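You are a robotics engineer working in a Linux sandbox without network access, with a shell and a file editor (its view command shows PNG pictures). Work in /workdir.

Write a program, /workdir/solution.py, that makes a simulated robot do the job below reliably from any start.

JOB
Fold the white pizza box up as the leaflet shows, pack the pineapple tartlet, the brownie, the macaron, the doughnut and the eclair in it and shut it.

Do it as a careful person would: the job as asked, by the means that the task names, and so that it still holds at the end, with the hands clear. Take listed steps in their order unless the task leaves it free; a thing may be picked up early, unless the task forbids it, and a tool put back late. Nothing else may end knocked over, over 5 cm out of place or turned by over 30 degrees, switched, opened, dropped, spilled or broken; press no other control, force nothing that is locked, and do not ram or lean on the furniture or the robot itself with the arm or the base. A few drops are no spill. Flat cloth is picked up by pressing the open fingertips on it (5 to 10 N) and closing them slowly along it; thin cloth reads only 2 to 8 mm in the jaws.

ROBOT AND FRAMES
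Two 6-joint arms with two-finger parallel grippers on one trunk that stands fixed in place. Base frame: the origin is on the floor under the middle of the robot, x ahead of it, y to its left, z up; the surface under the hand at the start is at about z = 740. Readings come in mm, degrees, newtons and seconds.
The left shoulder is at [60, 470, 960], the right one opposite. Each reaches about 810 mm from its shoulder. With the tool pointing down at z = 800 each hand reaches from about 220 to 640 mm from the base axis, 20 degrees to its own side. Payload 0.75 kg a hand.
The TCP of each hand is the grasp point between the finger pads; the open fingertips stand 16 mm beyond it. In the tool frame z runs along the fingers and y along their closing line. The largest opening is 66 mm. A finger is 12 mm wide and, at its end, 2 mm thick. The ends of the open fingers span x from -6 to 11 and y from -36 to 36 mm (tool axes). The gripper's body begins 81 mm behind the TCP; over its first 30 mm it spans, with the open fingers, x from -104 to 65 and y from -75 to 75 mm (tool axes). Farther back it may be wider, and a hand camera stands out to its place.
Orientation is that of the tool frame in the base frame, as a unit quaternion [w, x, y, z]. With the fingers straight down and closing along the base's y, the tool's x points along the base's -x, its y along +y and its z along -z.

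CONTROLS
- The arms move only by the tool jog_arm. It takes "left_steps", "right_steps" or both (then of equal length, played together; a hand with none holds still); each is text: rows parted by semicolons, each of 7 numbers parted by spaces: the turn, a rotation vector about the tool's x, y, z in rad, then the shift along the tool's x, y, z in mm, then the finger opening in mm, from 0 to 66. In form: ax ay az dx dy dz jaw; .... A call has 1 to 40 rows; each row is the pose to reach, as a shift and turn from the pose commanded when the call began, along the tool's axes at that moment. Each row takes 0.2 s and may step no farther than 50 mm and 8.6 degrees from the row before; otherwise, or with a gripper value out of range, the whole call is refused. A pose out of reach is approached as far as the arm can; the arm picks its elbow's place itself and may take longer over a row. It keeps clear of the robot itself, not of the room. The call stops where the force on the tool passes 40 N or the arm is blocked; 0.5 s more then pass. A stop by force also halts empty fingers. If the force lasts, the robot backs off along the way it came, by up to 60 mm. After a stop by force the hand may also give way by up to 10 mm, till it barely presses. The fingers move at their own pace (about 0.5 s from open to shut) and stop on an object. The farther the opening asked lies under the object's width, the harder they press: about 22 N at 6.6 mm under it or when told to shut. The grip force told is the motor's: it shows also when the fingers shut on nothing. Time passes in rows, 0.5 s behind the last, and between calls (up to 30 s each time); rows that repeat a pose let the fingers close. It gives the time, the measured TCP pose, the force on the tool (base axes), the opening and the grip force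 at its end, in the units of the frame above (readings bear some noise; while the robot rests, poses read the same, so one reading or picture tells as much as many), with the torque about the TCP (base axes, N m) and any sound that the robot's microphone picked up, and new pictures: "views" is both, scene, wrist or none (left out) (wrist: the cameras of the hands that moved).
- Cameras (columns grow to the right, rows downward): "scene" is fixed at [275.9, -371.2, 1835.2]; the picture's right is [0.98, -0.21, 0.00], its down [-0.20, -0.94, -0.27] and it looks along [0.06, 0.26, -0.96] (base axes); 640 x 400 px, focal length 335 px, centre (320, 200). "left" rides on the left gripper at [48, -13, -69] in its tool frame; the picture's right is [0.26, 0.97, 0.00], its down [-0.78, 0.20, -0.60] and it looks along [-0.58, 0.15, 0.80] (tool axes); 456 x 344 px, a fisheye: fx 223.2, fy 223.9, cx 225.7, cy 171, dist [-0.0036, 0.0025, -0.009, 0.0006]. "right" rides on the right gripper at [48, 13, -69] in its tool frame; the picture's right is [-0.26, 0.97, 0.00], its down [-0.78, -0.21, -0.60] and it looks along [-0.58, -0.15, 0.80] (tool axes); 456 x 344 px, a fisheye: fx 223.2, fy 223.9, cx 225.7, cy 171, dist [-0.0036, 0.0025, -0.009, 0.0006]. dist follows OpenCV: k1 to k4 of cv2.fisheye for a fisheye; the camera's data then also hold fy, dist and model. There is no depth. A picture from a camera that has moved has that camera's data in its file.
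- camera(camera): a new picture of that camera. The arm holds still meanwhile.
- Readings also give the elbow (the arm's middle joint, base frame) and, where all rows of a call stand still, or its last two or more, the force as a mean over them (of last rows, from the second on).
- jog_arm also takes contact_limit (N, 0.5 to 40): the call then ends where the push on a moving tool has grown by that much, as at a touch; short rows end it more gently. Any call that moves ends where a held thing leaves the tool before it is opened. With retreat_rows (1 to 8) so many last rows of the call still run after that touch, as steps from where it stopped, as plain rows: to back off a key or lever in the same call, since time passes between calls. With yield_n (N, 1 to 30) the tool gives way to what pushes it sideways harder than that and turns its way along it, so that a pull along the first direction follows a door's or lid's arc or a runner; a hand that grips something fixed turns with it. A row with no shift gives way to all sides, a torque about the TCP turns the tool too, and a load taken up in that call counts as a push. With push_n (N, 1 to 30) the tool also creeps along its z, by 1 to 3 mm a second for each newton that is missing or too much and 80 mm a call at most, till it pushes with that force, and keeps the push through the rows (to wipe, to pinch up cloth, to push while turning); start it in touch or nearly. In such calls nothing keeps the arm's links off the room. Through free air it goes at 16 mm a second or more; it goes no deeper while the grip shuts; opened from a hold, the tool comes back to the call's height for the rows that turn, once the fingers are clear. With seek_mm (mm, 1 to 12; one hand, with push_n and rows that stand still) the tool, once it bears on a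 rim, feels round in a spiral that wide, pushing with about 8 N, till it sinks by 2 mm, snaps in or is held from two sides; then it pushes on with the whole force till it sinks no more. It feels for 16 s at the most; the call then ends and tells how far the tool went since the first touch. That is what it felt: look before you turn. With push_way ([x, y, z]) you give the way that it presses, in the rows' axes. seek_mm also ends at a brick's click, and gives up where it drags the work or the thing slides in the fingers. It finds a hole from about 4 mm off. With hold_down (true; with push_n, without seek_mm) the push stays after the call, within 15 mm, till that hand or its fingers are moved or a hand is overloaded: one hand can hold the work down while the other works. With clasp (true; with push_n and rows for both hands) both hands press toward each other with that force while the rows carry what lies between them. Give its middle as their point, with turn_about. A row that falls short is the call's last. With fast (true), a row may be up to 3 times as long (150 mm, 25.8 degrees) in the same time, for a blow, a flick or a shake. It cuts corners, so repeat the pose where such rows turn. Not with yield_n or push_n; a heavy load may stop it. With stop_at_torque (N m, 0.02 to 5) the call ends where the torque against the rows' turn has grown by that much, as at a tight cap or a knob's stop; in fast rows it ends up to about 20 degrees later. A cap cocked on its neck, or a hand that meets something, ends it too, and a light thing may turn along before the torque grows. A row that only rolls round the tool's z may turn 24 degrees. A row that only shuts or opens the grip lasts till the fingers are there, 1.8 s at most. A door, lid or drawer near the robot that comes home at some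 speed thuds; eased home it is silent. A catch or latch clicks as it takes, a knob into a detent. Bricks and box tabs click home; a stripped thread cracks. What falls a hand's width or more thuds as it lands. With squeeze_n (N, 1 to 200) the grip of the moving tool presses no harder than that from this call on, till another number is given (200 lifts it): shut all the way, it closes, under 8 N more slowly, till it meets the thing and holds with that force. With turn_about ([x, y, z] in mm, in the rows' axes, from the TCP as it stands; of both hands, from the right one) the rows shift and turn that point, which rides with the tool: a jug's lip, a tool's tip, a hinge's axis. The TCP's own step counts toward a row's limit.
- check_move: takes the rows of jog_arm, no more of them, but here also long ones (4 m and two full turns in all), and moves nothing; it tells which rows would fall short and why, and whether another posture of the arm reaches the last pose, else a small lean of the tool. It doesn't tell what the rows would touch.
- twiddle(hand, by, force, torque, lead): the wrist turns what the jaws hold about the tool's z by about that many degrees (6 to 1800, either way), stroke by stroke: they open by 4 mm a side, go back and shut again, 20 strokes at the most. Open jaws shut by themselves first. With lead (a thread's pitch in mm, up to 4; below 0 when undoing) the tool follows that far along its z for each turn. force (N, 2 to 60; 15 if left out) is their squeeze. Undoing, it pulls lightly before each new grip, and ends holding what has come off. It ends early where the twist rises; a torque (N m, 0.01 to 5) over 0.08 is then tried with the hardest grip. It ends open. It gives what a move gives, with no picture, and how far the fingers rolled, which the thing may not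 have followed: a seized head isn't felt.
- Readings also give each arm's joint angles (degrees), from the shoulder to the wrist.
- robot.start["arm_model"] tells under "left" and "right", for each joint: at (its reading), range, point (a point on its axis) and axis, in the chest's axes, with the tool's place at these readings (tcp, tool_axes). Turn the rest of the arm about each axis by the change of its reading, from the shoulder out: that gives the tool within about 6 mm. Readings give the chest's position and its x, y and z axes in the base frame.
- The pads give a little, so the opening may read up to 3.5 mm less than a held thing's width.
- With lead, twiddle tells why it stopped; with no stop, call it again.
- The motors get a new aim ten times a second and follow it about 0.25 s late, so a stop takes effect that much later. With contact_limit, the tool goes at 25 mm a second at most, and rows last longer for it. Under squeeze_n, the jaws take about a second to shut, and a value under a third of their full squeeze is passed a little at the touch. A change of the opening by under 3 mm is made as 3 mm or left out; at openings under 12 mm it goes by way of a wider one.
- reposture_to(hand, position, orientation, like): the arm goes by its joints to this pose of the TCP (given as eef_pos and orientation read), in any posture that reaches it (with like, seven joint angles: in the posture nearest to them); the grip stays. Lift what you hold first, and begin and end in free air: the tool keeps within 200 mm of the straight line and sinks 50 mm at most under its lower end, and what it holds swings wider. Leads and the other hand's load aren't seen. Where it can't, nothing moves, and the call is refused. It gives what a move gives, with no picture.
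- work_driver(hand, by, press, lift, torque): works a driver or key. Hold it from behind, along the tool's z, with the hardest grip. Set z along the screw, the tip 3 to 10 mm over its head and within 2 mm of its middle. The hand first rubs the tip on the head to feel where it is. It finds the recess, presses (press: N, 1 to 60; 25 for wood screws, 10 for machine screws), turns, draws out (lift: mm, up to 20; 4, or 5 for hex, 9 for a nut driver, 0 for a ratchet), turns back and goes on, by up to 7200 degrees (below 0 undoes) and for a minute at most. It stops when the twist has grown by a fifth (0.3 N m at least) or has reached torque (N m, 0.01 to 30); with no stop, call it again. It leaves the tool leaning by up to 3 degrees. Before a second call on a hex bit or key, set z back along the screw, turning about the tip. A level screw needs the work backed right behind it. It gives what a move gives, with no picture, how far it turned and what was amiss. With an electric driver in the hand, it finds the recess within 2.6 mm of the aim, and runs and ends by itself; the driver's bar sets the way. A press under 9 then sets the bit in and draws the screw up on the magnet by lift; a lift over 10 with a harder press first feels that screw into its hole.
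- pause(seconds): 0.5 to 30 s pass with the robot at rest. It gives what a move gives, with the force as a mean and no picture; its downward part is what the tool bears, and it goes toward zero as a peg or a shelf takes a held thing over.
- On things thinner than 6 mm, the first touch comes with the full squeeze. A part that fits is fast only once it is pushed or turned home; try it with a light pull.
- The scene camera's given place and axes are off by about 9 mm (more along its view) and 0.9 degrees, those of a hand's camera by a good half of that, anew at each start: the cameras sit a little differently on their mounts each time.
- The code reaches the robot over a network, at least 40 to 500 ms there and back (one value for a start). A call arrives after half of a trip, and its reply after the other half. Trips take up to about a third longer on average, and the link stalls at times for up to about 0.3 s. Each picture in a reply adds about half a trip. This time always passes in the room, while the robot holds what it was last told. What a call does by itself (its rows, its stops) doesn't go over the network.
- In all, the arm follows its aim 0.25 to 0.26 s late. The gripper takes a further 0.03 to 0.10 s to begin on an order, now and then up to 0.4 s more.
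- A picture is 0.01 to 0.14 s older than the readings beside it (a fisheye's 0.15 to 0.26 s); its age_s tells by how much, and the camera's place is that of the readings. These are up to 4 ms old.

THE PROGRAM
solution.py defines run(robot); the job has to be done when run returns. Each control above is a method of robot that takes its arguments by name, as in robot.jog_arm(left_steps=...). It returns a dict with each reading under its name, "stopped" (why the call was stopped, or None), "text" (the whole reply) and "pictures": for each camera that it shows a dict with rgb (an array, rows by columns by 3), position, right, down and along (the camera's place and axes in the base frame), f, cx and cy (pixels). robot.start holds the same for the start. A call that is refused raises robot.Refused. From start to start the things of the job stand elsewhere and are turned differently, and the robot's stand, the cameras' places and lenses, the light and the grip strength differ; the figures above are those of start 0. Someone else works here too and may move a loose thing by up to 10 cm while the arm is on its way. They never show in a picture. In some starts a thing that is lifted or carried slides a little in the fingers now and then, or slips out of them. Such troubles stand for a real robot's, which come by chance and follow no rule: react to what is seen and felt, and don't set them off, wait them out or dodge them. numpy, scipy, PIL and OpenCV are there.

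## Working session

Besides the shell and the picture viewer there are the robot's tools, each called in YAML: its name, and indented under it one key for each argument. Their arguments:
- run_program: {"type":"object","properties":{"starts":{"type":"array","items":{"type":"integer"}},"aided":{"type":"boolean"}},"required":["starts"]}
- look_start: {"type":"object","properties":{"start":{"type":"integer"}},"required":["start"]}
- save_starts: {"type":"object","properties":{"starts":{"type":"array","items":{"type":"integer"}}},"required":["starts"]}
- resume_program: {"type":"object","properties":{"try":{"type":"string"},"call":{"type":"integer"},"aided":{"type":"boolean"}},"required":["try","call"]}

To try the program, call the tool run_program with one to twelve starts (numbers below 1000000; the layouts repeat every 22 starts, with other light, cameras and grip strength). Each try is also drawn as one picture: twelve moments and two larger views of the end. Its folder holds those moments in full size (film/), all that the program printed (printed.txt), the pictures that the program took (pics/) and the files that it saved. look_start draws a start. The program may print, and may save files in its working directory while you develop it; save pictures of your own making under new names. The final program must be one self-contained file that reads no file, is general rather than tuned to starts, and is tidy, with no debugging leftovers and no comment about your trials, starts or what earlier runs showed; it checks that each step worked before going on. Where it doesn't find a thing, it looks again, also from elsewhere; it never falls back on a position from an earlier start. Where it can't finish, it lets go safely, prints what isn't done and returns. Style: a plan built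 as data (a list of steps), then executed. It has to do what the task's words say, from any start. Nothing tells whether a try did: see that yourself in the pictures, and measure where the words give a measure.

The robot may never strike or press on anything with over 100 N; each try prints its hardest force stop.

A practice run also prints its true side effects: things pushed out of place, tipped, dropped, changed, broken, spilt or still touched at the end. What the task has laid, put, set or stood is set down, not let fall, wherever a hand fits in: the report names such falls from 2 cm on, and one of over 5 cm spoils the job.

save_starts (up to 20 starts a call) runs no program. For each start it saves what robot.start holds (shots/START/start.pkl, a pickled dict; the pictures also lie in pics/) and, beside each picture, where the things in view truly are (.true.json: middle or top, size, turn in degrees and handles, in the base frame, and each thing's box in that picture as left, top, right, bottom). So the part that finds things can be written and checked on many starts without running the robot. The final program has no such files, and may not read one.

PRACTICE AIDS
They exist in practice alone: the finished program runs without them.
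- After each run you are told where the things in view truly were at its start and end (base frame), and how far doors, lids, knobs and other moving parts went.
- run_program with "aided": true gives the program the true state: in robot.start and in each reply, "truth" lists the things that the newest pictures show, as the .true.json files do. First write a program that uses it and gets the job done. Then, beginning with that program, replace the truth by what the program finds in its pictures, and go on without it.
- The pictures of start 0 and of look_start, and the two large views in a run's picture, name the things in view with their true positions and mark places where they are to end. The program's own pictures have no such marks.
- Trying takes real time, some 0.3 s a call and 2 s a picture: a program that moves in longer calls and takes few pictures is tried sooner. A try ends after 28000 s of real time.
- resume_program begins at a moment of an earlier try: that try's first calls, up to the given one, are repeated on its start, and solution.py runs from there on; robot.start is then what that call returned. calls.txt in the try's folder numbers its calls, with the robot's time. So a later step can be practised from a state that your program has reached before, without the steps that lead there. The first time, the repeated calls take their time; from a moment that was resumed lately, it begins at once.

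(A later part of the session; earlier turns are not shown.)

```bash
cd /workdir; cat core/b_box.py core/d_world.py hooks.py inject.py lg.py
```

```text
'## The box'
TABLE,CARD=740.,2.8
HALF_WIDTH,HALF_DEPTH,RIM=101.6,106.6,53.8
INNER_CREASE,INNER_END,LID_END,LID_HALF_WIDTH=164.4,213.1,-361.3,97.
Panel=namedtuple('Panel','parent pivot axis outline cut')
def blank():
    """The panels of the flat blank. An outline starts with the crease; cut numbers its free edges."""
    panels={}
    def add(name,parent,out,outline,cut):
        outline=np.c_[outline,np.zeros(len(outline))]
        panels[name]=Panel(parent,(outline[0]+outline[1])/2,np.cross([*out,0.],UP),outline,cut)
    def strip(name,parent,first,last,cut=()):
        outline=[(-first[0],first[1]),first,last,(-last[0],last[1])]
        add(name,parent,(0,np.sign(last[1])),outline,cut)
    strip('base',None,(HALF_WIDTH,-HALF_DEPTH),(HALF_WIDTH,HALF_DEPTH))
    strip('front','base',(HALF_WIDTH,HALF_DEPTH),(HALF_WIDTH,157.6),(1,3))
    strip('top','front',(98.5,157.6),(98.5,INNER_CREASE))
    strip('inner','top',(98.5,INNER_CREASE),(96.4,INNER_END),(1,2,3))
    strip('back','base',(HALF_WIDTH,-HALF_DEPTH),(HALF_WIDTH,-157.7),(1,3))
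    strip('lid','back',(LID_HALF_WIDTH,-157.7),(LID_HALF_WIDTH,LID_END))
    strip('lip','lid',(93,LID_END),(81,-405),(1,2,3))
    wall=np.array([(HALF_WIDTH,-103.3),(HALF_WIDTH,103.3),(152.8,103.3),(152.8,-103.3)])
    front_ear=np.array([(103.5,103.3),(150.9,103.3),(150.9,143),(141.6,162.9),(103.5,162.9)])
    back_ear=np.array([(103.5,-103.3),(151.2,-103.3),(151.2,-141.5),(142,-161.2),(103.5,-161.2)])
    wing=np.array([(97,-355.5),(97,-162),(113,-171),(129,-188.5),(140.8,-212),(140.8,-338.5)])
    for end,sign in (('N',-1),('F',1)):
        add('side'+end,'base',(sign,0),wall*[sign,1],(2,))
        add('frontEar'+end,'side'+end,(0,1),front_ear*[sign,1],(1,2,3,4))
        add('backEar'+end,'side'+end,(0,-1),back_ear*[sign,1],(1,2,3,4))
        add('wing'+end,'lid',(sign,0),wing*[sign,1],(1,2,3,4,5))
    return panels
PANELS=blank()
NAMES=list(PANELS)
HINGES=NAMES[1:]
def borders(outline):
    """The edges of a convex outline as start, end and outward direction."""
    ends=np.roll(outline,-1,0); out=unit(np.cross(ends-outline,UP))
    return outline,ends,out*np.sign(((outline-outline.mean(0))*out).sum(1))[:,None]
BORDERS={name:borders(panel.outline) for name,panel in PANELS.items()}
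def outside(name,points):
    """How far points, in the blank's coordinates, lie outside a panel's outline."""
    starts,_,out=BORDERS[name]
    return (points@out.T-(starts*out).sum(1)).max(-1)
def frames(pose,angles):
    """Rotation and shift of each panel, from the flat blank's coordinates to the base frame."""
    placed={'base':(rz(pose[2]),np.array([pose[0],pose[1],TABLE+CARD/2]))}
    for name in HINGES:
        panel=PANELS[name]; R,shift=placed[panel.parent]; fold=rotmat(panel.axis*np.radians(angles[name]))
        placed[name]=(R@fold,shift+R@(panel.pivot-fold@panel.pivot))
    return placed
def outlines(pose,angles): return [PANELS[name].outline@R.T+shift for name,(R,shift) in frames(pose,angles).items()]
def sprung(angle):
    """Where a crease comes to rest after it was bent this far."""
    return max(0.,.6*angle-8.5)
'## Solid shapes'
def block(xs,ys,zs): return np.array([(x,y,z) for x in xs for y in ys for z in zs],float)
class Solid:
    """A convex body: its faces, and points along its edges."""
    def __init__(s,corners,step=6.):
        hull=ConvexHull(corners); s.faces=np.unique(hull.equations.round(5),axis=0)
        on_face=np.abs(corners@s.faces[:,:3].T+s.faces[:,3])<.02
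        edges=[corners[[i,j]] for i in hull.vertices for j in hull.vertices if i<j and (on_face[i]&on_face[j]).sum()>1]
        s.points=np.vstack([np.linspace(a,b,2+int(length(a-b)/step)) for a,b in edges])
        s.middle=corners.mean(0); s.size=length(corners-s.middle).max()
Placed=namedtuple('Placed','solid R shift')
def gap(these,those,most):
    """The least distance between two lists of placed solids, up to most."""
    for a in these:
        for b in those:
            apart=length(a.R@a.solid.middle+a.shift-b.R@b.solid.middle-b.shift)
            if apart<a.solid.size+b.solid.size+most:
                for one,other in ((a,b),(b,a)):
                    points=(one.solid.points@one.R.T+one.shift-other.shift)@other.R
                    most=min(most,(points@other.solid.faces[:,:3].T+other.solid.faces[:,3]).max(1).min())
    return most
FINGER=np.vstack([block((-1.8,7.8),(0,2.4),(15.6,)),block((-22,20),(5.5,27),(-42,)),block((-22,20),(8,38),(-81,))])
FINGERS={1:Solid(FINGER,3.),-1:Solid(FINGER*[1,-1,1],3.)}
PALM=[Solid(block((-28,28),(-75,75),(-112,-81))),Solid(block((-34,34),(-34,34),(-225,-112)),12.),Solid(block((-112,-30),(-23,23),(-140,-96))),Solid(block((28,65),(-28,28),(-100,-60)))]
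def finger_solids(way,which=(1,-1)): return [Placed(FINGERS[k],way.R,way.tcp+way.R[:,1]*k*way.jaw/2) for k in which]
def palm_solids(way): return [Placed(solid,way.R,way.tcp) for solid in PALM]
SLABS={name:Solid(np.vstack([panel.outline+UP*CARD/2,panel.outline-UP*CARD/2]),4.) for name,panel in PANELS.items()}
def box_solids(pose,angles): return [Placed(SLABS[name],*frame) for name,frame in frames(pose,angles).items()]
'## What is known'
Shot=namedtuple('Shot','camera picture q')
class World:
    """The errors of the arms and cameras, and the state of the box, as one mean x with its covariance P.

    An arm has six joint offsets, a shift of its foot, and a shift and a turn of its camera on the hand.
    otherwise lists other angles at which hinges may have ended up since the box was last seen.
    """
    PARTS={'left':np.arange(15),'right':np.arange(15,30),'scene':np.arange(30,36)}
    BOX=np.arange(36,39+len(HINGES))
    def __init__(s,start):
        arm=[1,.7,.7,2.5,2.5,2.5]+[4,4,3]+[5,5,5,.5,.5,.5]
        s.P=np.diag(np.array(arm+arm+[7,7,10,.7,.7,.7]+[20,20,5]+[.3]*len(HINGES))**2.); s.x=np.zeros(len(s.P))
        s.mounts,s.otherwise={},[]
        for side in HANDS:
            picture=Picture(start['pictures'][side]); tcp,R=forward(side,joint_readings(side,start))
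            s.mounts[side]=(R.T@(picture.eye-tcp),R.T@picture.R)
    @property
    def pose(s): return s.x[s.BOX[:3]]
    @property
    def angles(s): return dict(zip(HINGES,s.x[s.BOX[3:]]))
    def reset(s,i,value,spread):
        s.x[i]=value; s.P[i,:]=s.P[:,i]=0; s.P[i,i]=spread**2
    def expect(s,spread,**angles):
        for name,angle in angles.items(): s.reset(s.BOX[3+HINGES.index(name)],angle,spread)
    def expect_pose(s,pose,mm,degrees):
        for i,value,spread in zip(s.BOX,pose,(mm,mm,degrees)): s.reset(i,value,spread)
    def loosen(s,mm,degrees):
        s.P[s.BOX[:3],s.BOX[:3]]+=np.square([mm,mm,degrees])
    def tool(s,side,q,x=None):
        """Where the tool truly is at these readings."""
        errors=(s.x if x is None else x)[s.PARTS[side]]; tcp,R=forward(side,q+errors[:6])
        return tcp+errors[6:9],R
    def readings(s,side,tcp,R):
        """The joint readings at which the tool is truly there, or None."""
        errors=s.x[s.PARTS[side]]; q=inverse(side,tcp-errors[6:9],R)
        return None if q is None else q-errors[:6]
    def view(s,shot,x=None):
        """The shot's picture with the camera where it truly was."""
        errors=(s.x if x is None else x)[s.PARTS[shot.camera]]
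        if shot.camera=='scene': return shot.picture.moved(errors)
        tcp,R=s.tool(shot.camera,shot.q,x); on_hand=shot.picture.placed(*s.mounts[shot.camera]).moved(errors[9:])
        return on_hand.placed(tcp+R@on_hand.eye,R@on_hand.R)
    def learn(s,A,before,change,after):
        """Takes in that A x has moved by change, and that its covariance went from before to after."""
        K=s.P@A.T@np.linalg.inv(before); P=s.P-K@(before-after)@K.T
        s.x,s.P=s.x+K@change,(P+P.T)/2
    def see_fingers(s,shot,width):
        """Finds where the camera sits on the hand from the outline of the fingers."""
        picture=shot.picture.placed(*s.mounts[shot.camera]); grey=np.float32(picture.rgb).mean(2)
        index=s.PARTS[shot.camera][9:]; before=s.P[np.ix_(index,index)]; information=np.linalg.inv(before)
        points,tangents,inside=finger_marks(width); mount=s.x[index]
        for reach in (22,10,4,2):
            project=picture.moved(mount).project; pixels=project(points)
            normal=unit((project(points+.1*tangents)-pixels)[:,::-1]*[1,-1])
            normal*=np.sign(((pixels-project(inside))*normal).sum(1))[:,None]
            across=np.arange(-reach-4,reach+4.01,.25); profile=sample(grey,pixels[:,None]+normal[:,None]*across[:,None])
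            rise=ndimage.gaussian_filter1d(profile,3,axis=1,order=1)[:,16:-16]
            rise*=profile[:,4:-28]<.45*np.percentile(grey,90)
            offset,change=across[16:-16][rise.argmax(1)],np.zeros(6)
            J=np.array([((picture.moved(mount+.02*e).project(points)-pixels)*normal).sum(1)/.02 for e in np.eye(6)]).T
            for sigma in np.geomspace(reach,max(reach/5,.5),5):
                found=(rise.max(1)>2)/(1+((offset-J@change)/sigma)**2)**2; weight=found/max(sigma,1.)**2
                H=J.T@(J*weight[:,None])+information
                change=np.linalg.solve(H,J.T@(weight*offset)-information@(mount-s.x[index]))
            mount=mount+change
        if found.mean()>.5: s.learn(np.eye(len(s.x))[index],before,mount-s.x[index],np.linalg.inv(H))
    def fit(s,shots):
        """The best fit of the box to the shots, and the arguments with which learn takes it in."""
        pictures=[s.view(shot) for shot in shots]; first=6*len(shots)
        A=np.zeros((first+len(s.BOX),len(s.x))); A[first:,s.BOX]=np.eye(len(s.BOX))
        for k,(shot,picture) in enumerate(zip(shots,pictures)):
            for i in s.PARTS[shot.camera]:
                other=s.view(shot,s.x+.05*np.eye(len(s.x))[i])
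                A[6*k:6*k+6,i]=np.r_[other.eye-picture.eye,np.degrees(rotvec(other.R@picture.R.T))]/.05
        before=A@s.P@A.T+np.diag(np.square(([.6]*3+[.15]*3)*len(shots)+[.01]*len(s.BOX)))
        expected=np.r_[np.zeros(first),s.x[s.BOX]]; fit=adjust(pictures,expected,before)
        return fit,fit and (A,before,fit.y-expected,fit.covariance)
    def see(s,shots):
        """Brings the knowledge in line with the shots."""
        start,tried=(s.x,s.P),[]
        for angles in ({},*s.otherwise):
            s.x,s.P=start[0].copy(),start[1].copy(); s.expect(9.,**angles); fit,lesson=s.fit(shots)
            if fit and fit.share>.5: tried.append((fit.merit-4*bool(angles),s.x,s.P,lesson,fit))
        if not tried:
            s.x,s.P=start
            return None
        _,s.x,s.P,lesson,fit=max(tried,key=lambda t:t[0]); s.learn(*lesson)
        return fit
    def search(s,shots,span,swing):
        """Like see, for a box that may be anywhere within span and swing."""
        start,pictures=(s.x.copy(),s.P.copy()),[s.view(shot) for shot in shots]
        rough=search(pictures,s.pose,s.angles,span,swing)
        s.expect_pose(search(pictures,rough,s.angles,25,5),12,4); fit=s.see(shots)
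        if not fit: s.x,s.P=start
        return fit
    def find(s,shots):
        """Sees the box where it is expected or, if that fits poorly, wherever else it fits much better."""
        start=s.x.copy(),s.P.copy(); fit=s.see(shots)
        if not fit or fit.share<.7:
            near=s.x,s.P; s.x,s.P=start; elsewhere=s.search(shots,120,35)
            if elsewhere and elsewhere.merit>(fit.merit if fit else 10)+15: fit=elsewhere
            else: s.x,s.P=near
        if fit: s.otherwise=[]
        return fit
import pickle,traceback,time as _time,os
np.set_printoptions(precision=1,suppress=True,linewidth=200)
TN={'right side':'sideN','left side':'sideF','right front ear':'frontEarN','left front ear':'frontEarF','right back ear':'backEarN','left back ear':'backEarF','front wall':'front','wall top':'top','inner wall':'inner','back wall':'back','right lid wing':'wingN','left lid wing':'wingF','lid flap':'lip'}
class D: n=0; truth={}; things={}; shown={}; rig=None; skip=[]; done=[]; raw={}; gauge=np.array([4.,-2,0]); t=0; note=''
def true_state(o):
    T=o.get('truth') or []; out={}; D.fresh=[]
    if isinstance(T,dict): T=T['things']
    for t in T:
        n=t['name'].replace('white pizza box','').strip()
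        if n=='': out['pose']=np.array([*t['centre'][:2],t['yaw']%360-180]); out['tilt']=t.get('tilt')
        elif 'now' in t: out[TN.get(n,n)]=t['now']
        else: D.things[n]=t; D.fresh.append(n)
    return out
def ints(v): return ','.join('%d'%round(x) for x in v)
def log(*a):
    with open('log.txt','a') as f: print(*a,file=f)
class Counted:
    def __init__(s,robot): s.robot=robot
    def __getattr__(s,k):
        v=getattr(s.robot,k)
        if k in ('start','Refused'): return v
        def call(**kw):
            o=v(**kw); D.n+=1; D.truth=true_state(o); D.t=o.get('t',D.t); D.kw=kw
            if k=='camera': D.raw[kw['camera']]=dict(o['pictures'][kw['camera']])
            return o
        return call
def where():
    f=[x for x in traceback.extract_stack() if x.filename.endswith('solution.py') and x.lineno<CORE_LINES and x.name not in ('move','go','travel','take','run','attempt','<genexpr>')]
    return '%s:%d'%(f[-1].name,f[-1].lineno) if f else ''
def changes():
    T=D.truth; out=[]
    if 'pose' in T and (np.abs(T['pose']-D.shown.get('pose',0)).max()>.5 or T['tilt']): out.append('P'+ints(T['pose'])+(' TILT%s'%T['tilt'] if T['tilt'] else '')); D.shown['pose']=T['pose']
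    for k in HINGES:
        if k in T and abs(T[k]-D.shown.get(k,0))>1.5: out.append('%s=%.0f'%(k,T[k])); D.shown[k]=T[k]
    return out
_take=Rig.take
def take(s,o):
    _take(s,o); out=['#%d t%.0f'%(D.n,D.t),where()]
    for k,a in s.arms.items():
        if k+'_steps' in D.kw:
            h,g=a.here,a.way; out.append(f"|{k[0]} {ints(s.local(h.at))} off {ints(s.axes.T@(h.at-g.at))} w{a.width:.0f}/{g.jaw:.0f} F {ints(o[k+'_ft_force'])}")
    log(*out,*changes(),*[l[:170] for l in o['text'].split('\n') if 'heard' in l or 'out of reach' in l],*(['STOP',o['stopped'][:110]] if o['stopped'] else []))
Rig.take=take
def correct(W):
    T=D.truth
    if 'pose' in T:
        p=T['pose']+D.gauge
        if length((p-W.pose)[:2])>9 or abs(p[2]-W.pose[2])>3: log('   CORRECT pose',W.pose,p); W.expect_pose(p,3,1)
    for k,v in T.items():
        if k in HINGES and abs(v-W.angles[k])>9: log('   CORRECT',k,round(W.angles[k]),v); W.expect(3.,**{k:v})
_find=World.find
def find(W,shots):
    otherwise=W.otherwise
    pickle.dump(dict(x=W.x,P=W.P,mounts=W.mounts,shots=[(s.camera,D.raw[s.camera],s.q) for s in shots],truth=D.truth,known=dict(D.shown),otherwise=otherwise,where=where()),open(f'see{D.n}.pkl','wb'))
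    t0=_time.process_time(); f=_find(W,shots); T=D.truth; sp=np.sqrt(np.diag(W.P))[W.BOX[3:]]
    bad=[f'{k}={v:.0f}~{s:.0f}({T[k]:.0f})' for (k,v),s in zip(W.angles.items(),sp) if k in T and abs(v-T[k])>3]
    log('  see',D.n,'+'.join(s.camera[0] for s in shots),f and '%d %.2f m%.0f'%(len(f.marks['kind']),f.share,f.merit),W.pose,'err',W.pose-T['pose'] if 'pose' in T else '?',*bad,'%.1fs'%(_time.process_time()-t0))
    if f and 'pose' in T and 'find_box' in where(): D.gauge=(W.pose-T['pose'])*[1,1,0]
    if 'fix' in MODE and 'find_box' not in where(): correct(W); return f or True
    return f
World.find=find
_glance=Stock.glance; _sightings=sightings
def sightings(picture,plan,pastry):
    out=list(_sightings(picture,plan,pastry)); D.sight[pastry]=out; D.pic=picture; return out
def glance(s):
    D.sight={}; known=s.stands; t0=_time.process_time(); seen=_glance(s); out=[]
    pickle.dump(dict(raw=D.raw['left'],eye=D.pic.eye,R=D.pic.R,things={k:D.things[k] for k in D.fresh},gauge=D.gauge,known={p.name:tuple(v) for p,v in known.items()},where=where()),open(f'gl{D.n}.pkl','wb'))
    for p in PASTRIES:
        t=D.things.get(p.name); T=None if t is None else np.array(t['centre'][:2])+D.gauge[:2]
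        if p in seen:
            l,st=[x for x in D.sight[p] if x[1].foot is seen[p]][0]
            out.append(f'{p.name[:3]} {l:.2f} '+(ints(seen[p][:2]) if T is None else 'e'+ints(seen[p][:2]-T)+(f" {wrapped(st.turn-t['yaw']-90,p.symmetry):.0f}d" if p.symmetry else '')+(f" tilt{t['tilt']}" if t.get('tilt') else ''))+(' in' if p in s.packed else ''))
        elif D.sight[p] and max(x[0] for x in D.sight[p])>p.least-.2: out.append(f'({p.name[:3]} {max(x[0] for x in D.sight[p]):.2f})')
    log('  glance',D.n,where(),' | '.join(out))
    return seen
Stock.glance=glance
_attempt=attempt
ARM=('command','trend','slack','holding')
def state(rig):
    holds={id(v):k for k,v in globals().items() if isinstance(v,Hold)}
    arms={k:dict(command=a.command,trend=a.trend,slack=a.slack,unsure=a.unsure,holding=holds.get(id(a.holding)),row=(vars(a.row.way),a.row.goal,a.row.aim),q=a.q,width=a.width) for k,a in rig.arms.items()}
    return dict(x=rig.world.x,P=rig.world.P,mounts=rig.world.mounts,arms=arms,packing=rig.place is PACKING_PLACE,clicks=rig.clicks,stands={p.name:tuple(v) for p,v in rig.stock.stands.items()},done=list(D.done),gauge=D.gauge,things=D.things,shown=D.shown)
def attempt(rig,step):
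    if step.what in D.skip: D.skip.remove(step.what); D.done.append(step.what); return True
    if STOP and STOP in step.what: raise SystemExit
    D.done=[w for w in D.done if w!=step.what]
    pickle.dump(state(rig),open(f'st{D.n}.pkl','wb')); log('== STEP',step.what,'at call',D.n); ok=_attempt(rig,step)
    if ok: D.done.append(step.what)
    else: log('== FAILED',step.what); D.fails=getattr(D,'fails',0)+1
    if D.fails>=MOST_FAILS if not ok else False: raise SystemExit
    return ok
_print=print
def print(*a,**k):
    if 'file' not in k: log('PRINT',*a); _print('#%d'%D.n,*[str(x)[:150] for x in a])
    else: _print(*a,**k)
def restored(robot,path):
    d=pickle.load(open(path,'rb')); start=robot.start; real=World.__init__
    def init(s,_): real(s,pickle.load(open('/workdir/shots/0/start.pkl','rb'))); s.x,s.P,s.mounts=d['x'],d['P'],d['mounts']
    World.__init__=init; _init=Rig.__init__
    class Started(Counted): start=property(lambda s:{**start,**{k+n:v for k,a in d['arms'].items() for n,v in (('_joint angles',list(np.insert(a['q'],2,0))),('_eef_pos',list(forward(k,a['q'])[0])),('_width',a['width']))}})
    def rig_init(s,r):
        _init(s,r); s.place=PACKING_PLACE if d['packing'] else FOLDING_PLACE; s.clicks=d['clicks']; [s.stock.note(p,Stand(*d['stands'][p.name])) for p in PASTRIES if p.name in d['stands']]
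        for k,v in d['arms'].items():
            a=s.arms[k]; a.command,a.trend,a.slack=v['command'],v['trend'],v['slack']; a.unsure=v.get('unsure',False); a.holding=globals().get(v['holding']); a.row=Row(Way(**v['row'][0]),*v['row'][1:])
    Rig.__init__=rig_init; D.skip=list(d['done']); D.gauge=d['gauge']; D.things=d['things']; D.shown=d['shown']
    return Started(robot)
_run=run
def run(robot):
    true_state(robot.start)
    if RESUME: D.n=int(RESUME[1]); robot=restored(robot,f'/workdir/runs/{RESUME[0]}/st{RESUME[1]}.pkl')
    else: robot=Counted(robot)
    try: _run(robot)
    except SystemExit: pass
    _print('end t%.0f'%D.t,'cpu%.0f'%_time.process_time(),len(D.done),'steps')
START=int(os.getcwd().split('start')[-1]) if 'start' in os.getcwd() else -1
INJECT={}
exec(open('/workdir/inject.py').read())
if START in (2,11):
    _astride=astride_lip
    def astride_lip(rig,lid,lip,*a,**k):
        first=not any('FAILED shut' in l for l in open('log.txt'))
        return _astride(rig,*((82,122) if first and lid>82 else (lid,lip)),*a,**k)
if START==13:
    _swing=swing_lid_over
    def swing_lid_over(rig):
        r=_swing(rig)
        if not any('FAILED shut' in l for l in open('log.txt')): raise Trouble('injected')
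        return r
import sys,re,glob
run,st,a,b=sys.argv[1:5]; on=False
for l in open(f'/workdir/runs/{int(run):03d}_start{st}/log.txt'):
    m=re.match(r'#(\d+)|  see (\d+)',l)
    if m: on=int(a)<=int(m[1] or m[2])<=int(b)
    if on and not l.startswith('PRINT'): print(re.sub(r'STOP stopped in (row \d+ \(\w+).*?(\d+ N|left the tool).*',r'STOP \1 \2',l.rstrip())[:200])
```

```bash
cd /workdir; : > inject.py; for s in 2 6 14; do echo "--- $s"; awk '/== STEP fold up the front/{p=1} p{print} /== FAILED/{if(p&&++n==2) exit}' runs/062_start$s/log.txt | grep -v PRINT | sed -E 's/STOP stopped in (row [0-9]+ \(\w+).*([0-9]{2} N|left the tool).*/STOP \1 \2/' | cut -c1-190 | awk '/raise_front|roll_front|tuck_front|==|see|let_go/'; done
```

```text
--- 2
== STEP fold up the front wall at call 123
  see 125 l 18 0.81 m16 [411.2 -83.6   0.9] err [ 0.2  0.4 -0.1] 0.0s
  see 130 l 19 0.82 m16 [412.3 -83.5   1. ] err [ 1.3  0.5 -0. ] 0.0s
#131 t356 raise_front:1410 |l 0,214,0 off 0,3,3 w34/34 F -16,17,19
#132 t361 raise_front:1412 |l 0,100,82 off 0,4,-1 w34/34 F -10,11,2 front=89 top=6 inner=14
#133 t364 raise_front:1413 |l 0,198,89 off 0,1,2 w34/34 F 9,-8,-6 front=42 top=1 inner=9
  see 134 l 58 0.80 m44 [411.7 -83.8   1. ] err [ 0.7  0.2 -0. ] 0.1s
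== STEP roll the inner wall over until its tabs click at call 134
#135 t369 roll_front:1437 |l 1,176,64 off 1,1,-1 w52/52 F -7,5,5
#136 t375 roll_front:1438 |l 2,80,30 off 2,3,0 w31/30 F -8,11,8 front=88 top=98 inner=41 frontEarN=90
#137 t377 tuck_front:1454 |l 1,111,15 off 1,0,3 w44/44 F 4,-5,7 inner=40
#138 t380 tuck_front:1455 |l 0,109,12 off 0,0,0 w22/15 F 13,-23,-3 P410,-83,1 top=94 inner=66
#139 t383 tuck_front:1458 |l 0,109,17 off 0,-1,5 w19/20 F 7,-11,-3 P409,-83,1 top=87 inner=76
#140 t386 tuck_front:1458 |l -1,109,16 off -1,-1,4 w18/20 F 7,-12,-3 top=85 inner=79
#141 t390 tuck_front:1458 |l -1,110,16 off -1,0,4 w20/20 F 8,-13,-5
#142 t393 tuck_front:1458 |l 0,110,15 off 0,0,3 w21/20 F 11,-16,0 top=77 inner=86
#143 t397 tuck_front:1458 |l 0,109,15 off 0,-1,3 w19/20 F 9,-14,-5 top=80
#144 t400 tuck_front:1458 |l -1,109,15 off -1,-1,3 w19/20 F 9,-15,-5
#145 t402 tuck_front:1463 |l -1,118,75 off -1,0,3 w30/30 F -2,1,-7 front=51 top=55 inner=54
  see 147 l 109 0.79 m75 [409.8 -83.5   1.1] err [ 0.8 -0.5  0.1] front=90~2(51) top=83~2(55) inner=96~2(54) 0.1s
#148 t409 let_go:1092 |l -14,217,193 off -1,1,1 w66/66 F -2,1,-7
#150 t414 let_go:1092 |r 0,-62,59 off 1,0,2 w0/0 F 10,8,-6
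  see 155 l+r+s 413 0.78 m304 [409.8 -83.5   1.3] err [ 0.8 -0.5  0.3] front=90~2(51) top=83~2(55) inner=96~2(54) frontEarN=93~0(89) 0.1s
== FAILED roll the inner wall over until its tabs click
== STEP roll the inner wall over until its tabs click at call 155
  see 158 l+r 163 0.77 m113 [409.7 -83.3   1.1] err [ 0.7 -0.3  0.1] front=90~2(51) top=83~2(55) inner=96~2(54) frontEarN=93~0(89) 0.0s
#160 t436 tuck_front:1453 |l -1,114,61 off -1,0,1 w44/44 F 2,-4,4
#161 t439 tuck_front:1454 |l 3,108,52 off 3,-3,40 w53/44 F -3,6,2 P411,-86,0 top=70 inner=51 frontEarN=96 frontEarF=95 STOP row 8 (left 51 N
#162 t441 let_go:1092 |l -10,112,112 off 0,-2,7 w53/53 F 10,-15,-2 |r 1,-46,3 off 1,-4,-1 w0/0 F 1,-2,18 P412,-86,0 front=49 top=55 inner=53 frontEarN=92
#164 t446 let_go:1092 |r 5,-60,61 off 2,1,2 w0/0 F 10,6,-6
  see 173 l+r+s 422 0.77 m303 [411.5 -85.4   0.7] err [0.5 0.6 0.7] front=91~2(49) top=83~2(55) inner=96~2(53) 0.1s
== FAILED roll the inner wall over until its tabs click
--- 6
== STEP fold up the front wall at call 149
  see 151 l 17 0.81 m16 [416.4 -81.    0.2] err [-0.6 -2.   0.2] 0.0s
  see 156 l 17 0.82 m16 [417.4 -81.3   0.4] err [ 0.4 -2.3  0.4] 0.0s
#157 t372 raise_front:1410 |l 1,214,0 off 1,3,3 w34/34 F -15,17,18
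#158 t377 raise_front:1412 |l -1,99,83 off -1,3,-1 w34/34 F -10,12,2 front=90 top=6 inner=12
#159 t380 raise_front:1413 |l 2,197,90 off 2,0,3 w34/34 F 10,-9,-5 front=43 top=1 inner=8
  see 160 l 62 0.80 m44 [416.4 -80.9   0.2] err [-0.6 -1.9  0.2] 0.1s
== STEP roll the inner wall over until its tabs click at call 160
#161 t384 roll_front:1437 |l 1,177,62 off 1,2,-2 w52/52 F -9,6,5
#162 t390 roll_front:1438 |l 1,82,28 off 1,5,-2 w30/30 F -10,14,5 front=88 top=97 inner=48 frontEarF=90
#163 t392 tuck_front:1454 |l 1,111,12 off 1,0,0 w45/44 F 4,-6,4 inner=43
#164 t394 tuck_front:1455 |l -4,109,10 off -4,0,-2 w20/15 F 9,-16,-5 P415,-78,1 top=87 inner=77
#165 t397 tuck_front:1458 |l -3,109,13 off -3,-1,1 w20/20 F 9,-16,-5 top=81 inner=84
#166 t400 tuck_front:1458 |l 0,109,14 off 0,-1,2 w19/20 F 10,-16,-6 P415,-79,1 inner=86
#167 t404 tuck_front:1458 |l 0,109,14 off 0,-1,2 w20/20 F 3,-8,-7 P415,-78,1 top=77
#168 t407 tuck_front:1458 |l 0,109,15 off 0,-1,3 w19/20 F 10,-17,-5 P415,-79,1 inner=89
#169 t410 tuck_front:1458 |l -1,109,15 off -1,-1,3 w19/20 F 9,-15,-5
#170 t413 tuck_front:1458 |l 0,109,15 off 0,-1,3 w19/20 F 9,-15,-5 top=76
#171 t415 tuck_front:1463 |l -3,119,74 off -3,1,2 w30/30 F -2,3,-6 front=51 top=54 inner=58 frontEarN=89
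  see 173 l 108 0.76 m76 [415.2 -80.6   0.3] err [ 0.2 -1.6 -0.7] front=90~2(51) top=83~2(54) inner=96~2(58) 0.1s
#174 t421 let_go:1092 |l -23,214,195 off -1,0,2 w66/66 F -2,3,-6
#176 t426 let_go:1092 |r 0,-63,57 off 1,-1,1 w0/0 F 11,8,-6
  see 181 l+r+s 400 0.80 m313 [415.2 -80.7   0.4] err [ 0.2 -1.7 -0.6] front=91~2(51) top=83~2(54) inner=96~2(58) 0.1s
== FAILED roll the inner wall over until its tabs click
== STEP roll the inner wall over until its tabs click at call 181
  see 184 l+r 168 0.78 m117 [415.2 -81.2   0.3] err [ 0.2 -2.2 -0.7] front=91~2(51) top=83~2(54) inner=96~2(58) 0.0s
#186 t445 tuck_front:1453 |l -2,114,61 off -2,0,1 w44/44 F 0,0,4
#187 t447 tuck_front:1454 |l 1,108,53 off 1,-3,41 w40/44 F 6,-9,4 P417,-79,0 front=53 top=60 inner=61 frontEarN=104 frontEarF=96 STOP row 7 (left 40 N
#188 t449 let_go:1092 |l -9,109,116 off 2,-3,10 w40/40 F 10,-17,-1 |r -1,-44,2 off -1,-2,-1 w0/0 F -1,0,20 front=51 top=54 inner=58 frontEarN=91
#190 t453 let_go:1092 |r 4,-61,61 off 2,1,2 w0/0 F 11,9,-8
  see 199 l+r+s 396 0.80 m306 [416.3 -81.9  -0. ] err [-0.7 -2.9 -0. ] front=91~2(51) top=83~2(54) inner=96~2(58) 0.1s
== FAILED roll the inner wall over until its tabs click
--- 14
== STEP fold up the front wall at call 122
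  see 124 l 20 0.82 m18 [411.6 -82.1  -0.8] err [-0.4  0.9  0.2] 0.0s
  see 129 l 21 0.83 m20 [411.4 -82.   -0.9] err [-0.6  1.   0.1] 0.0s
#130 t324 raise_front:1410 |l -1,216,0 off -1,5,2 w35/34 F -16,17,16
#131 t329 raise_front:1412 |l 0,99,82 off 0,3,-1 w35/34 F -12,13,1 front=90 top=6 inner=12
#132 t332 raise_front:1413 |l 0,196,89 off 0,0,2 w35/34 F 11,-8,-5 front=42 top=1 inner=7
  see 133 l 65 0.80 m44 [411.7 -81.8  -0.9] err [-0.3  1.2  0.1] 0.1s
== STEP roll the inner wall over until its tabs click at call 133
#134 t336 roll_front:1437 |l -1,176,63 off -1,1,-1 w52/52 F -9,6,4 P411,-83,-1
#135 t342 roll_front:1438 |l 3,81,31 off 3,4,0 w30/30 F -9,12,7 front=88 top=97 inner=45 frontEarN=90
#136 t344 tuck_front:1454 |l 1,109,15 off 1,-2,3 w42/44 F 4,-6,7 inner=41
#137 t346 tuck_front:1455 |l 0,107,13 off 0,-2,1 w21/15 F 14,-23,-3 top=92 inner=69
#138 t349 tuck_front:1458 |l -2,108,16 off -2,-2,4 w18/20 F 8,-13,-3 P410,-82,0 top=84 inner=81
#139 t353 tuck_front:1458 |l -1,108,16 off -1,-2,4 w17/20 F 8,-12,-1 top=82 inner=84
#140 t356 tuck_front:1458 |l 0,109,16 off 0,-1,4 w19/20 F 11,-16,-4 top=78 inner=86
#141 t360 tuck_front:1458 |l 0,109,16 off 0,-1,4 w20/20 F 9,-13,-5 top=76
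#142 t363 tuck_front:1458 |l 0,109,16 off 0,-1,4 w21/20 F 10,-15,0
#143 t366 tuck_front:1458 |l 0,109,15 off 0,-1,3 w21/20 F 11,-16,0
#144 t368 tuck_front:1463 |l -1,117,74 off -1,-1,2 w30/30 F -2,4,-7 front=51 top=55 inner=55
  see 146 l 102 0.75 m71 [411.4 -80.8  -0.6] err [ 1.4  1.2 -0.6] top=34~9(55) inner=34~9(55) 0.1s
#147 t374 let_go:1092 |l -23,212,193 off -1,1,0 w64/64 F -2,2,-7
#149 t379 let_go:1092 |r 1,-64,58 off 0,-1,1 w0/0 F 9,7,-7
  see 154 l+r+s 461 0.75 m319 [410.9 -81.8  -0.4] err [ 0.9  0.2 -0.4] front=57~1(51) top=18~7(54) inner=18~6(55) 0.1s
== FAILED roll the inner wall over until its tabs click
== STEP roll the inner wall over until its tabs click at call 154
  see 157 l+r 171 0.71 m108 [410.2 -81.9  -0.3] err [ 0.2  0.1 -0.3] front=56~1(51) top=18~6(54) inner=19~6(55) 0.1s
#159 t402 roll_front:1437 |l -1,139,83 off -1,2,-2 w52/52 F -9,6,4
#160 t406 roll_front:1438 |l -1,68,57 off -1,-9,27 w30/30 F -14,14,24 front=90 top=97 inner=51
#161 t408 tuck_front:1454 |l 1,98,53 off 1,-13,41 w45/44 F 3,-4,5 P410,-83,-1 frontEarN=93 frontEarF=93 STOP row 8 (left 45 N
#162 t410 let_go:1092 |l -11,102,114 off 1,-2,8 w44/45 F 13,-16,-2 |r -1,-43,3 off -1,-1,0 w0/0 F -1,0,17 front=52 top=56 frontEarN=91
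#164 t415 let_go:1092 |r 3,-59,62 off 1,2,3 w0/0 F 9,6,-7
  see 173 l+r+s 438 0.81 m348 [410.1 -82.7  -0.4] err [0.1 0.3 0.6] 1.1s
== FAILED roll the inner wall over until its tabs click
```

```bash
cd /workdir; for s in 1 3 4 5 7 10 11 12 13; do echo "--- $s"; grep -E "roll_front|tuck_front" runs/062_start$s/log.txt | cut -c1-150 | sed -E 's/ t[0-9]+ (roll|tuck)_front:14/ /; s/ \|l//' | awk 'NR>1' | head -9; done
```

```text
--- 1
#177 38 2,78,35 off 2,1,4 w30/30 F -8,10,9 front=88 top=98 inner=35 frontEarN=90
#178 54 1,110,17 off 1,-1,5 w45/44 F 1,-1,8 inner=37
#179 55 -1,107,14 off -1,-2,2 w20/15 F 14,-22,-3 top=89 inner=74
#180 58 -2,108,14 off -2,-2,2 w20/20 F 10,-18,-6 P416,-87,0 top=79 inner=86
#181 58 0,110,14 off 0,0,2 w20/20 F 10,-16,-6 P417,-87,0 inner=100
#182 58 0,110,15 off 0,0,3 w20/20 F 11,-16,-6 P416,-87,0 top=81 inner=98 heard: click, click
#183 58 -1,110,14 off -1,0,2 w20/20 F 10,-14,-6
#184 63 -1,117,74 off -1,-1,2 w30/30 F 0,0,-7
--- 3
#140 38 3,79,32 off 3,2,2 w31/30 F -10,11,8 front=88 top=98 inner=38
#141 54 0,113,13 off 0,2,1 w42/44 F -8,12,7 inner=44 frontEarN=90
#142 55 0,108,10 off 0,-1,-2 w18/15 F 10,-13,-3 P414,-83,2 top=80 inner=87
#143 58 0,110,15 off 0,0,3 w20/20 F 11,-16,-5 inner=99 heard: click, click
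#144 58 1,110,14 off 1,0,2 w20/20 F 11,-16,-6
#145 63 -2,119,74 off -2,1,2 w30/30 F -2,3,-7
--- 4
#144 38 3,79,31 off 3,3,1 w30/30 F -9,11,7 front=88 top=98 inner=45 frontEarN=90 frontEarF=90
#145 54 0,108,15 off 0,-3,3 w43/44 F 2,-6,5 inner=42
#146 55 -1,107,13 off -1,-2,1 w18/15 F 7,-14,-3 P410,-85,2 top=82 inner=84
#147 58 1,109,16 off 1,-1,4 w20/20 F 11,-16,-6 P409,-85,2 top=80 inner=99 heard: click, click
#148 58 1,109,16 off 1,-1,4 w20/20 F 11,-16,-5
#149 63 -2,117,73 off -2,-1,1 w30/30 F -1,4,-6
--- 5
#176 38 2,79,32 off 2,3,2 w30/30 F -10,12,8 front=91 top=98 inner=39
#177 54 0,109,16 off 0,-2,4 w42/44 F 2,-3,7
#178 55 0,109,12 off 0,0,0 w21/15 F 12,-19,-3 front=89 top=90 inner=72 frontEarN=90 frontEarF=90
#179 58 0,110,15 off 0,0,3 w20/20 F 11,-15,-4 P409,-81,1 top=79 inner=86
#180 58 0,110,15 off 0,0,3 w20/20 F 11,-16,0
#181 58 0,110,15 off 0,0,3 w19/20 F 10,-16,-4 inner=88
#182 58 0,109,16 off 0,-1,4 w20/20 F 12,-17,-6 P410,-81,0 top=70 inner=109
#183 58 0,109,16 off 0,-1,4 w20/20 F 10,-17,-6 P410,-82,0 top=79 inner=100 heard: click, click
#184 58 1,109,16 off 1,-1,4 w20/20 F 11,-18,-5
--- 7
#144 38 3,78,32 off 3,2,2 w31/30 F -8,12,8 front=88 top=97 inner=39
#145 54 1,109,15 off 1,-2,3 w44/44 F 4,-6,5 frontEarN=90
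#146 55 -1,108,12 off -1,-1,0 w17/15 F 12,-20,-2 P409,-83,2 top=79 inner=90
#147 58 1,109,15 off 1,-1,3 w20/20 F 11,-16,-6 inner=100
#148 58 0,109,16 off 0,-1,4 w20/20 F 11,-16,-5 top=81 inner=98 heard: click, click
#149 58 0,108,15 off 0,-2,3 w20/20 F 10,-15,-5 P409,-84,2
#150 63 1,118,73 off 1,0,1 w30/30 F 0,2,-5
--- 10
#140 38 3,79,32 off 3,2,2 w30/30 F -3,2,9 front=88 top=98 inner=40
#141 54 -2,111,14 off -2,0,2 w42/44 F -6,6,7 inner=44 frontEarF=90
#142 55 -3,108,12 off -3,-1,0 w18/15 F 13,-20,-2 P405,-86,2 top=81 inner=86
#143 58 1,108,16 off 1,-2,4 w20/20 F 10,-15,-6 P405,-86,1 top=79 inner=100
#144 58 1,109,16 off 1,-1,4 w20/20 F 9,-15,-5 P405,-86,2 top=82 inner=98 heard: click, click
#145 58 0,109,15 off 0,-1,3 w20/20 F 10,-15,-5 P404,-86,2
#146 63 -2,118,73 off -2,0,1 w30/30 F 1,-2,-5
--- 11
#130 38 3,80,34 off 3,4,3 w28/30 F -11,13,10 front=90 top=98 inner=36
#131 54 2,111,17 off 2,0,5 w45/44 F 1,0,8
#132 55 2,109,14 off 2,0,2 w20/15 F 16,-22,-2 P413,-87,1 top=91 inner=71 frontEarN=90 frontEarF=90
#133 58 -1,110,14 off -1,0,2 w21/20 F 10,-16,1 P412,-86,2 top=86 inner=77
#134 58 0,110,14 off 0,0,2 w20/20 F 11,-16,0 P413,-86,2 top=80 inner=84
#135 58 0,110,14 off 0,0,2 w20/20 F 10,-16,-1 front=88 top=78 inner=86
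#136 58 0,110,14 off 0,0,2 w20/20 F 11,-15,-5 P413,-86,1 inner=100
#137 58 0,109,14 off 0,-1,2 w20/20 F 11,-16,-6 P413,-87,1 top=81 inner=98 heard: click, click
#138 58 0,110,13 off 0,0,1 w20/20 F 11,-18,-6 top=83 inner=96
--- 12
#155 38 3,81,30 off 3,4,0 w29/30 F -9,11,8 front=88 top=97 inner=43 frontEarN=90 frontEarF=90
#156 54 2,110,16 off 2,-1,4 w42/44 F 2,-3,8 inner=40
#157 55 0,109,14 off 0,0,2 w19/15 F 11,-17,-3 P410,-89,1 top=84 inner=81
#158 58 0,109,14 off 0,-1,2 w20/20 F 11,-15,-6 top=78 inner=101
#159 58 1,110,13 off 1,0,1 w20/20 F 11,-16,-5 P410,-90,0 top=80 inner=99 heard: click, click
#160 58 -1,111,13 off -1,1,1 w20/20 F 11,-17,-6 P410,-90,1
#161 63 -1,117,74 off -1,-1,2 w30/30 F 1,-1,-6
--- 13
#184 38 3,80,33 off 3,4,2 w29/30 F -9,12,8 front=89 top=98 inner=39
#185 54 1,110,14 off 1,-1,2 w45/44 F 4,-8,5 inner=37
#186 55 0,108,11 off 0,-1,-1 w19/15 F 13,-21,-8 P414,-81,1 top=84 inner=81 frontEarN=90
#187 58 0,110,14 off 0,0,2 w20/20 F 10,-17,-6 P414,-80,1 top=79 inner=100 heard: click, click
#188 58 0,110,15 off 0,0,3 w20/20 F 10,-16,-5 P414,-81,1
#189 63 2,117,75 off 2,-1,3 w30/30 F -1,3,-5
```

```bash
cd /workdir; python lg.py 62 1 198 226; echo; grep -n "STOP" runs/062_start5/log.txt | cut -c1-220; sed -n 1,30p core/a_geometry.py
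```

```text
#198 t457 hold:1075 |l -4,-123,73 off -4,2,-1 w66/66 F -6,6,4
  see 200 l+r 199 0.79 m144 [414.5  13.1   0.1] err [-3.5  2.1  1.1] 0.1s
#201 t462 hold:1078 |l -2,-124,3 off -2,1,-1 w0/0 F 4,-2,19
#202 t470 approach:1226 |r -89,-235,28 off 0,0,0 w66/66 F 2,1,4
  see 203 r 34 0.82 m28 [412.9  12.2   0. ] err [-5.1  1.2  1. ] 0.0s
#204 t473 stroke:1241 |r -95,-234,7 off -7,1,4 w58/57 F -9,1,38
#205 t474 stroke:1243 |r -96,-234,7 off -8,1,4 w55/52 F 2,2,4 STOP row 3 (right 40 N
#206 t477 release:1055 |l 4,-128,13 off 2,-4,9 w0/0 F -1,0,-7 P419,11,-1
#207 t479 let_go:1092 |l -3,-99,65 off 2,-2,8 w0/0 F 12,-15,-5
#208 t480 let_go:1092 |r -98,-233,63 off 0,1,2 w66/66 F -2,-3,-8 P419,12,0
#209 t485 park:1067 |l -18,214,139 off 0,0,4 w66/66 F 10,-8,-4
#210 t486 sync:933
#211 t487 park:1067 |l -19,215,136 off -1,0,1 w66/66 F 1,0,5
#212 t493 park:1067 |r 1,-280,136 off -1,0,1 w66/66 F -11,-5,-2
#213 t494 sync:933
#214 t495 park:1067 |r 2,-280,135 off 0,0,0 w66/66 F 2,1,5
  see 217 l+r+s 415 0.81 m325 [417.5  13.9   0.2] err [-1.5  1.9  0.2] 0.1s
== FAILED fold the near wing of the lid
== STEP fold the near wing of the lid at call 217
#218 t500 hold:1075 |l -1,-124,76 off -1,1,2 w66/66 F 2,-2,4
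  see 220 l+r 197 0.81 m149 [416.4  13.8   0.3] err [-2.6  1.8  0.3] 0.1s
#221 t505 hold:1078 |l -2,-124,3 off -2,1,-1 w0/0 F 4,-4,20
#222 t512 approach:1226 |r -89,-235,29 off 0,0,1 w66/66 F 2,2,5
  see 223 r 35 0.82 m28 [414.2  13.1   0.1] err [-4.8  1.1  0.1] 0.0s
#224 t516 stroke:1241 |r -93,-234,7 off -5,1,4 w58/57 F -1,0,7 STOP row 13 (right 44 N
#225 t519 release:1055 |l 3,-128,13 off 1,-4,9 w0/0 F 5,-7,-6
#226 t521 let_go:1092 |l -4,-97,64 off 1,-1,7 w0/0 F 12,-14,-6

38:#47 t93 stroke:1247 |r 105,-64,10 off 12,-4,6 w38/49 F -14,-8,4 P397,-85,-6 sideF=12 STOP stopped in row 3 (left hand): the force on the tool passed its limit at 40 N (the readings are from after the 
196:#206 t527 stroke:1243 |r -90,-237,4 off -2,-2,1 w61/52 F 2,1,0 P413,14,0 STOP stopped in row 6 (right hand): the force on the tool passed its limit at 40 N (the readings are from after the
"""Folds the pizza box, packs the five pastries in it and shuts it. The job is the list PLAN at the end.

Lengths are in mm, angles in degrees, forces in N. The box's own frame has its origin on the table under the middle
of the base, with u across the box and v toward its front wall. Panels on the side of +u end in F (far from the
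robot), those on the side of -u in N (near). A hinge's angle is 0 while the blank lies flat.
"""
import re
from collections import Counter, namedtuple
import cv2
import numpy as np
from scipy import ndimage
from scipy.spatial import ConvexHull
from scipy.spatial.transform import Rotation
'## Geometry'
HANDS=('left','right')
UP=np.array([0,0,1.])
class Trouble(Exception):
    """A step cannot go on as planned."""
class Stopped(Trouble):
    """A move ended early."""
def sin(angle): return np.sin(np.radians(angle))
def cos(angle): return np.cos(np.radians(angle))
def bearing(v): return np.degrees(np.arctan2(v[1],v[0]))
def wrapped(angle,period=360): return (angle+period/2)%period-period/2
def length(v): return np.linalg.norm(v,axis=-1)
def unit(v): return np.asarray(v,float)/(length(v)[...,None]+1e-12)
def rx(a): return np.array([[1,0,0],[0,cos(a),-sin(a)],[0,sin(a),cos(a)]])
def ry(a): return np.array([[cos(a),0,sin(a)],[0,1,0],[-sin(a),0,cos(a)]])
def rz(a): return np.array([[cos(a),-sin(a),0],[sin(a),cos(a),0],[0,0,1]])
def rotvec(R): return Rotation.from_matrix(R).as_rotvec()
```

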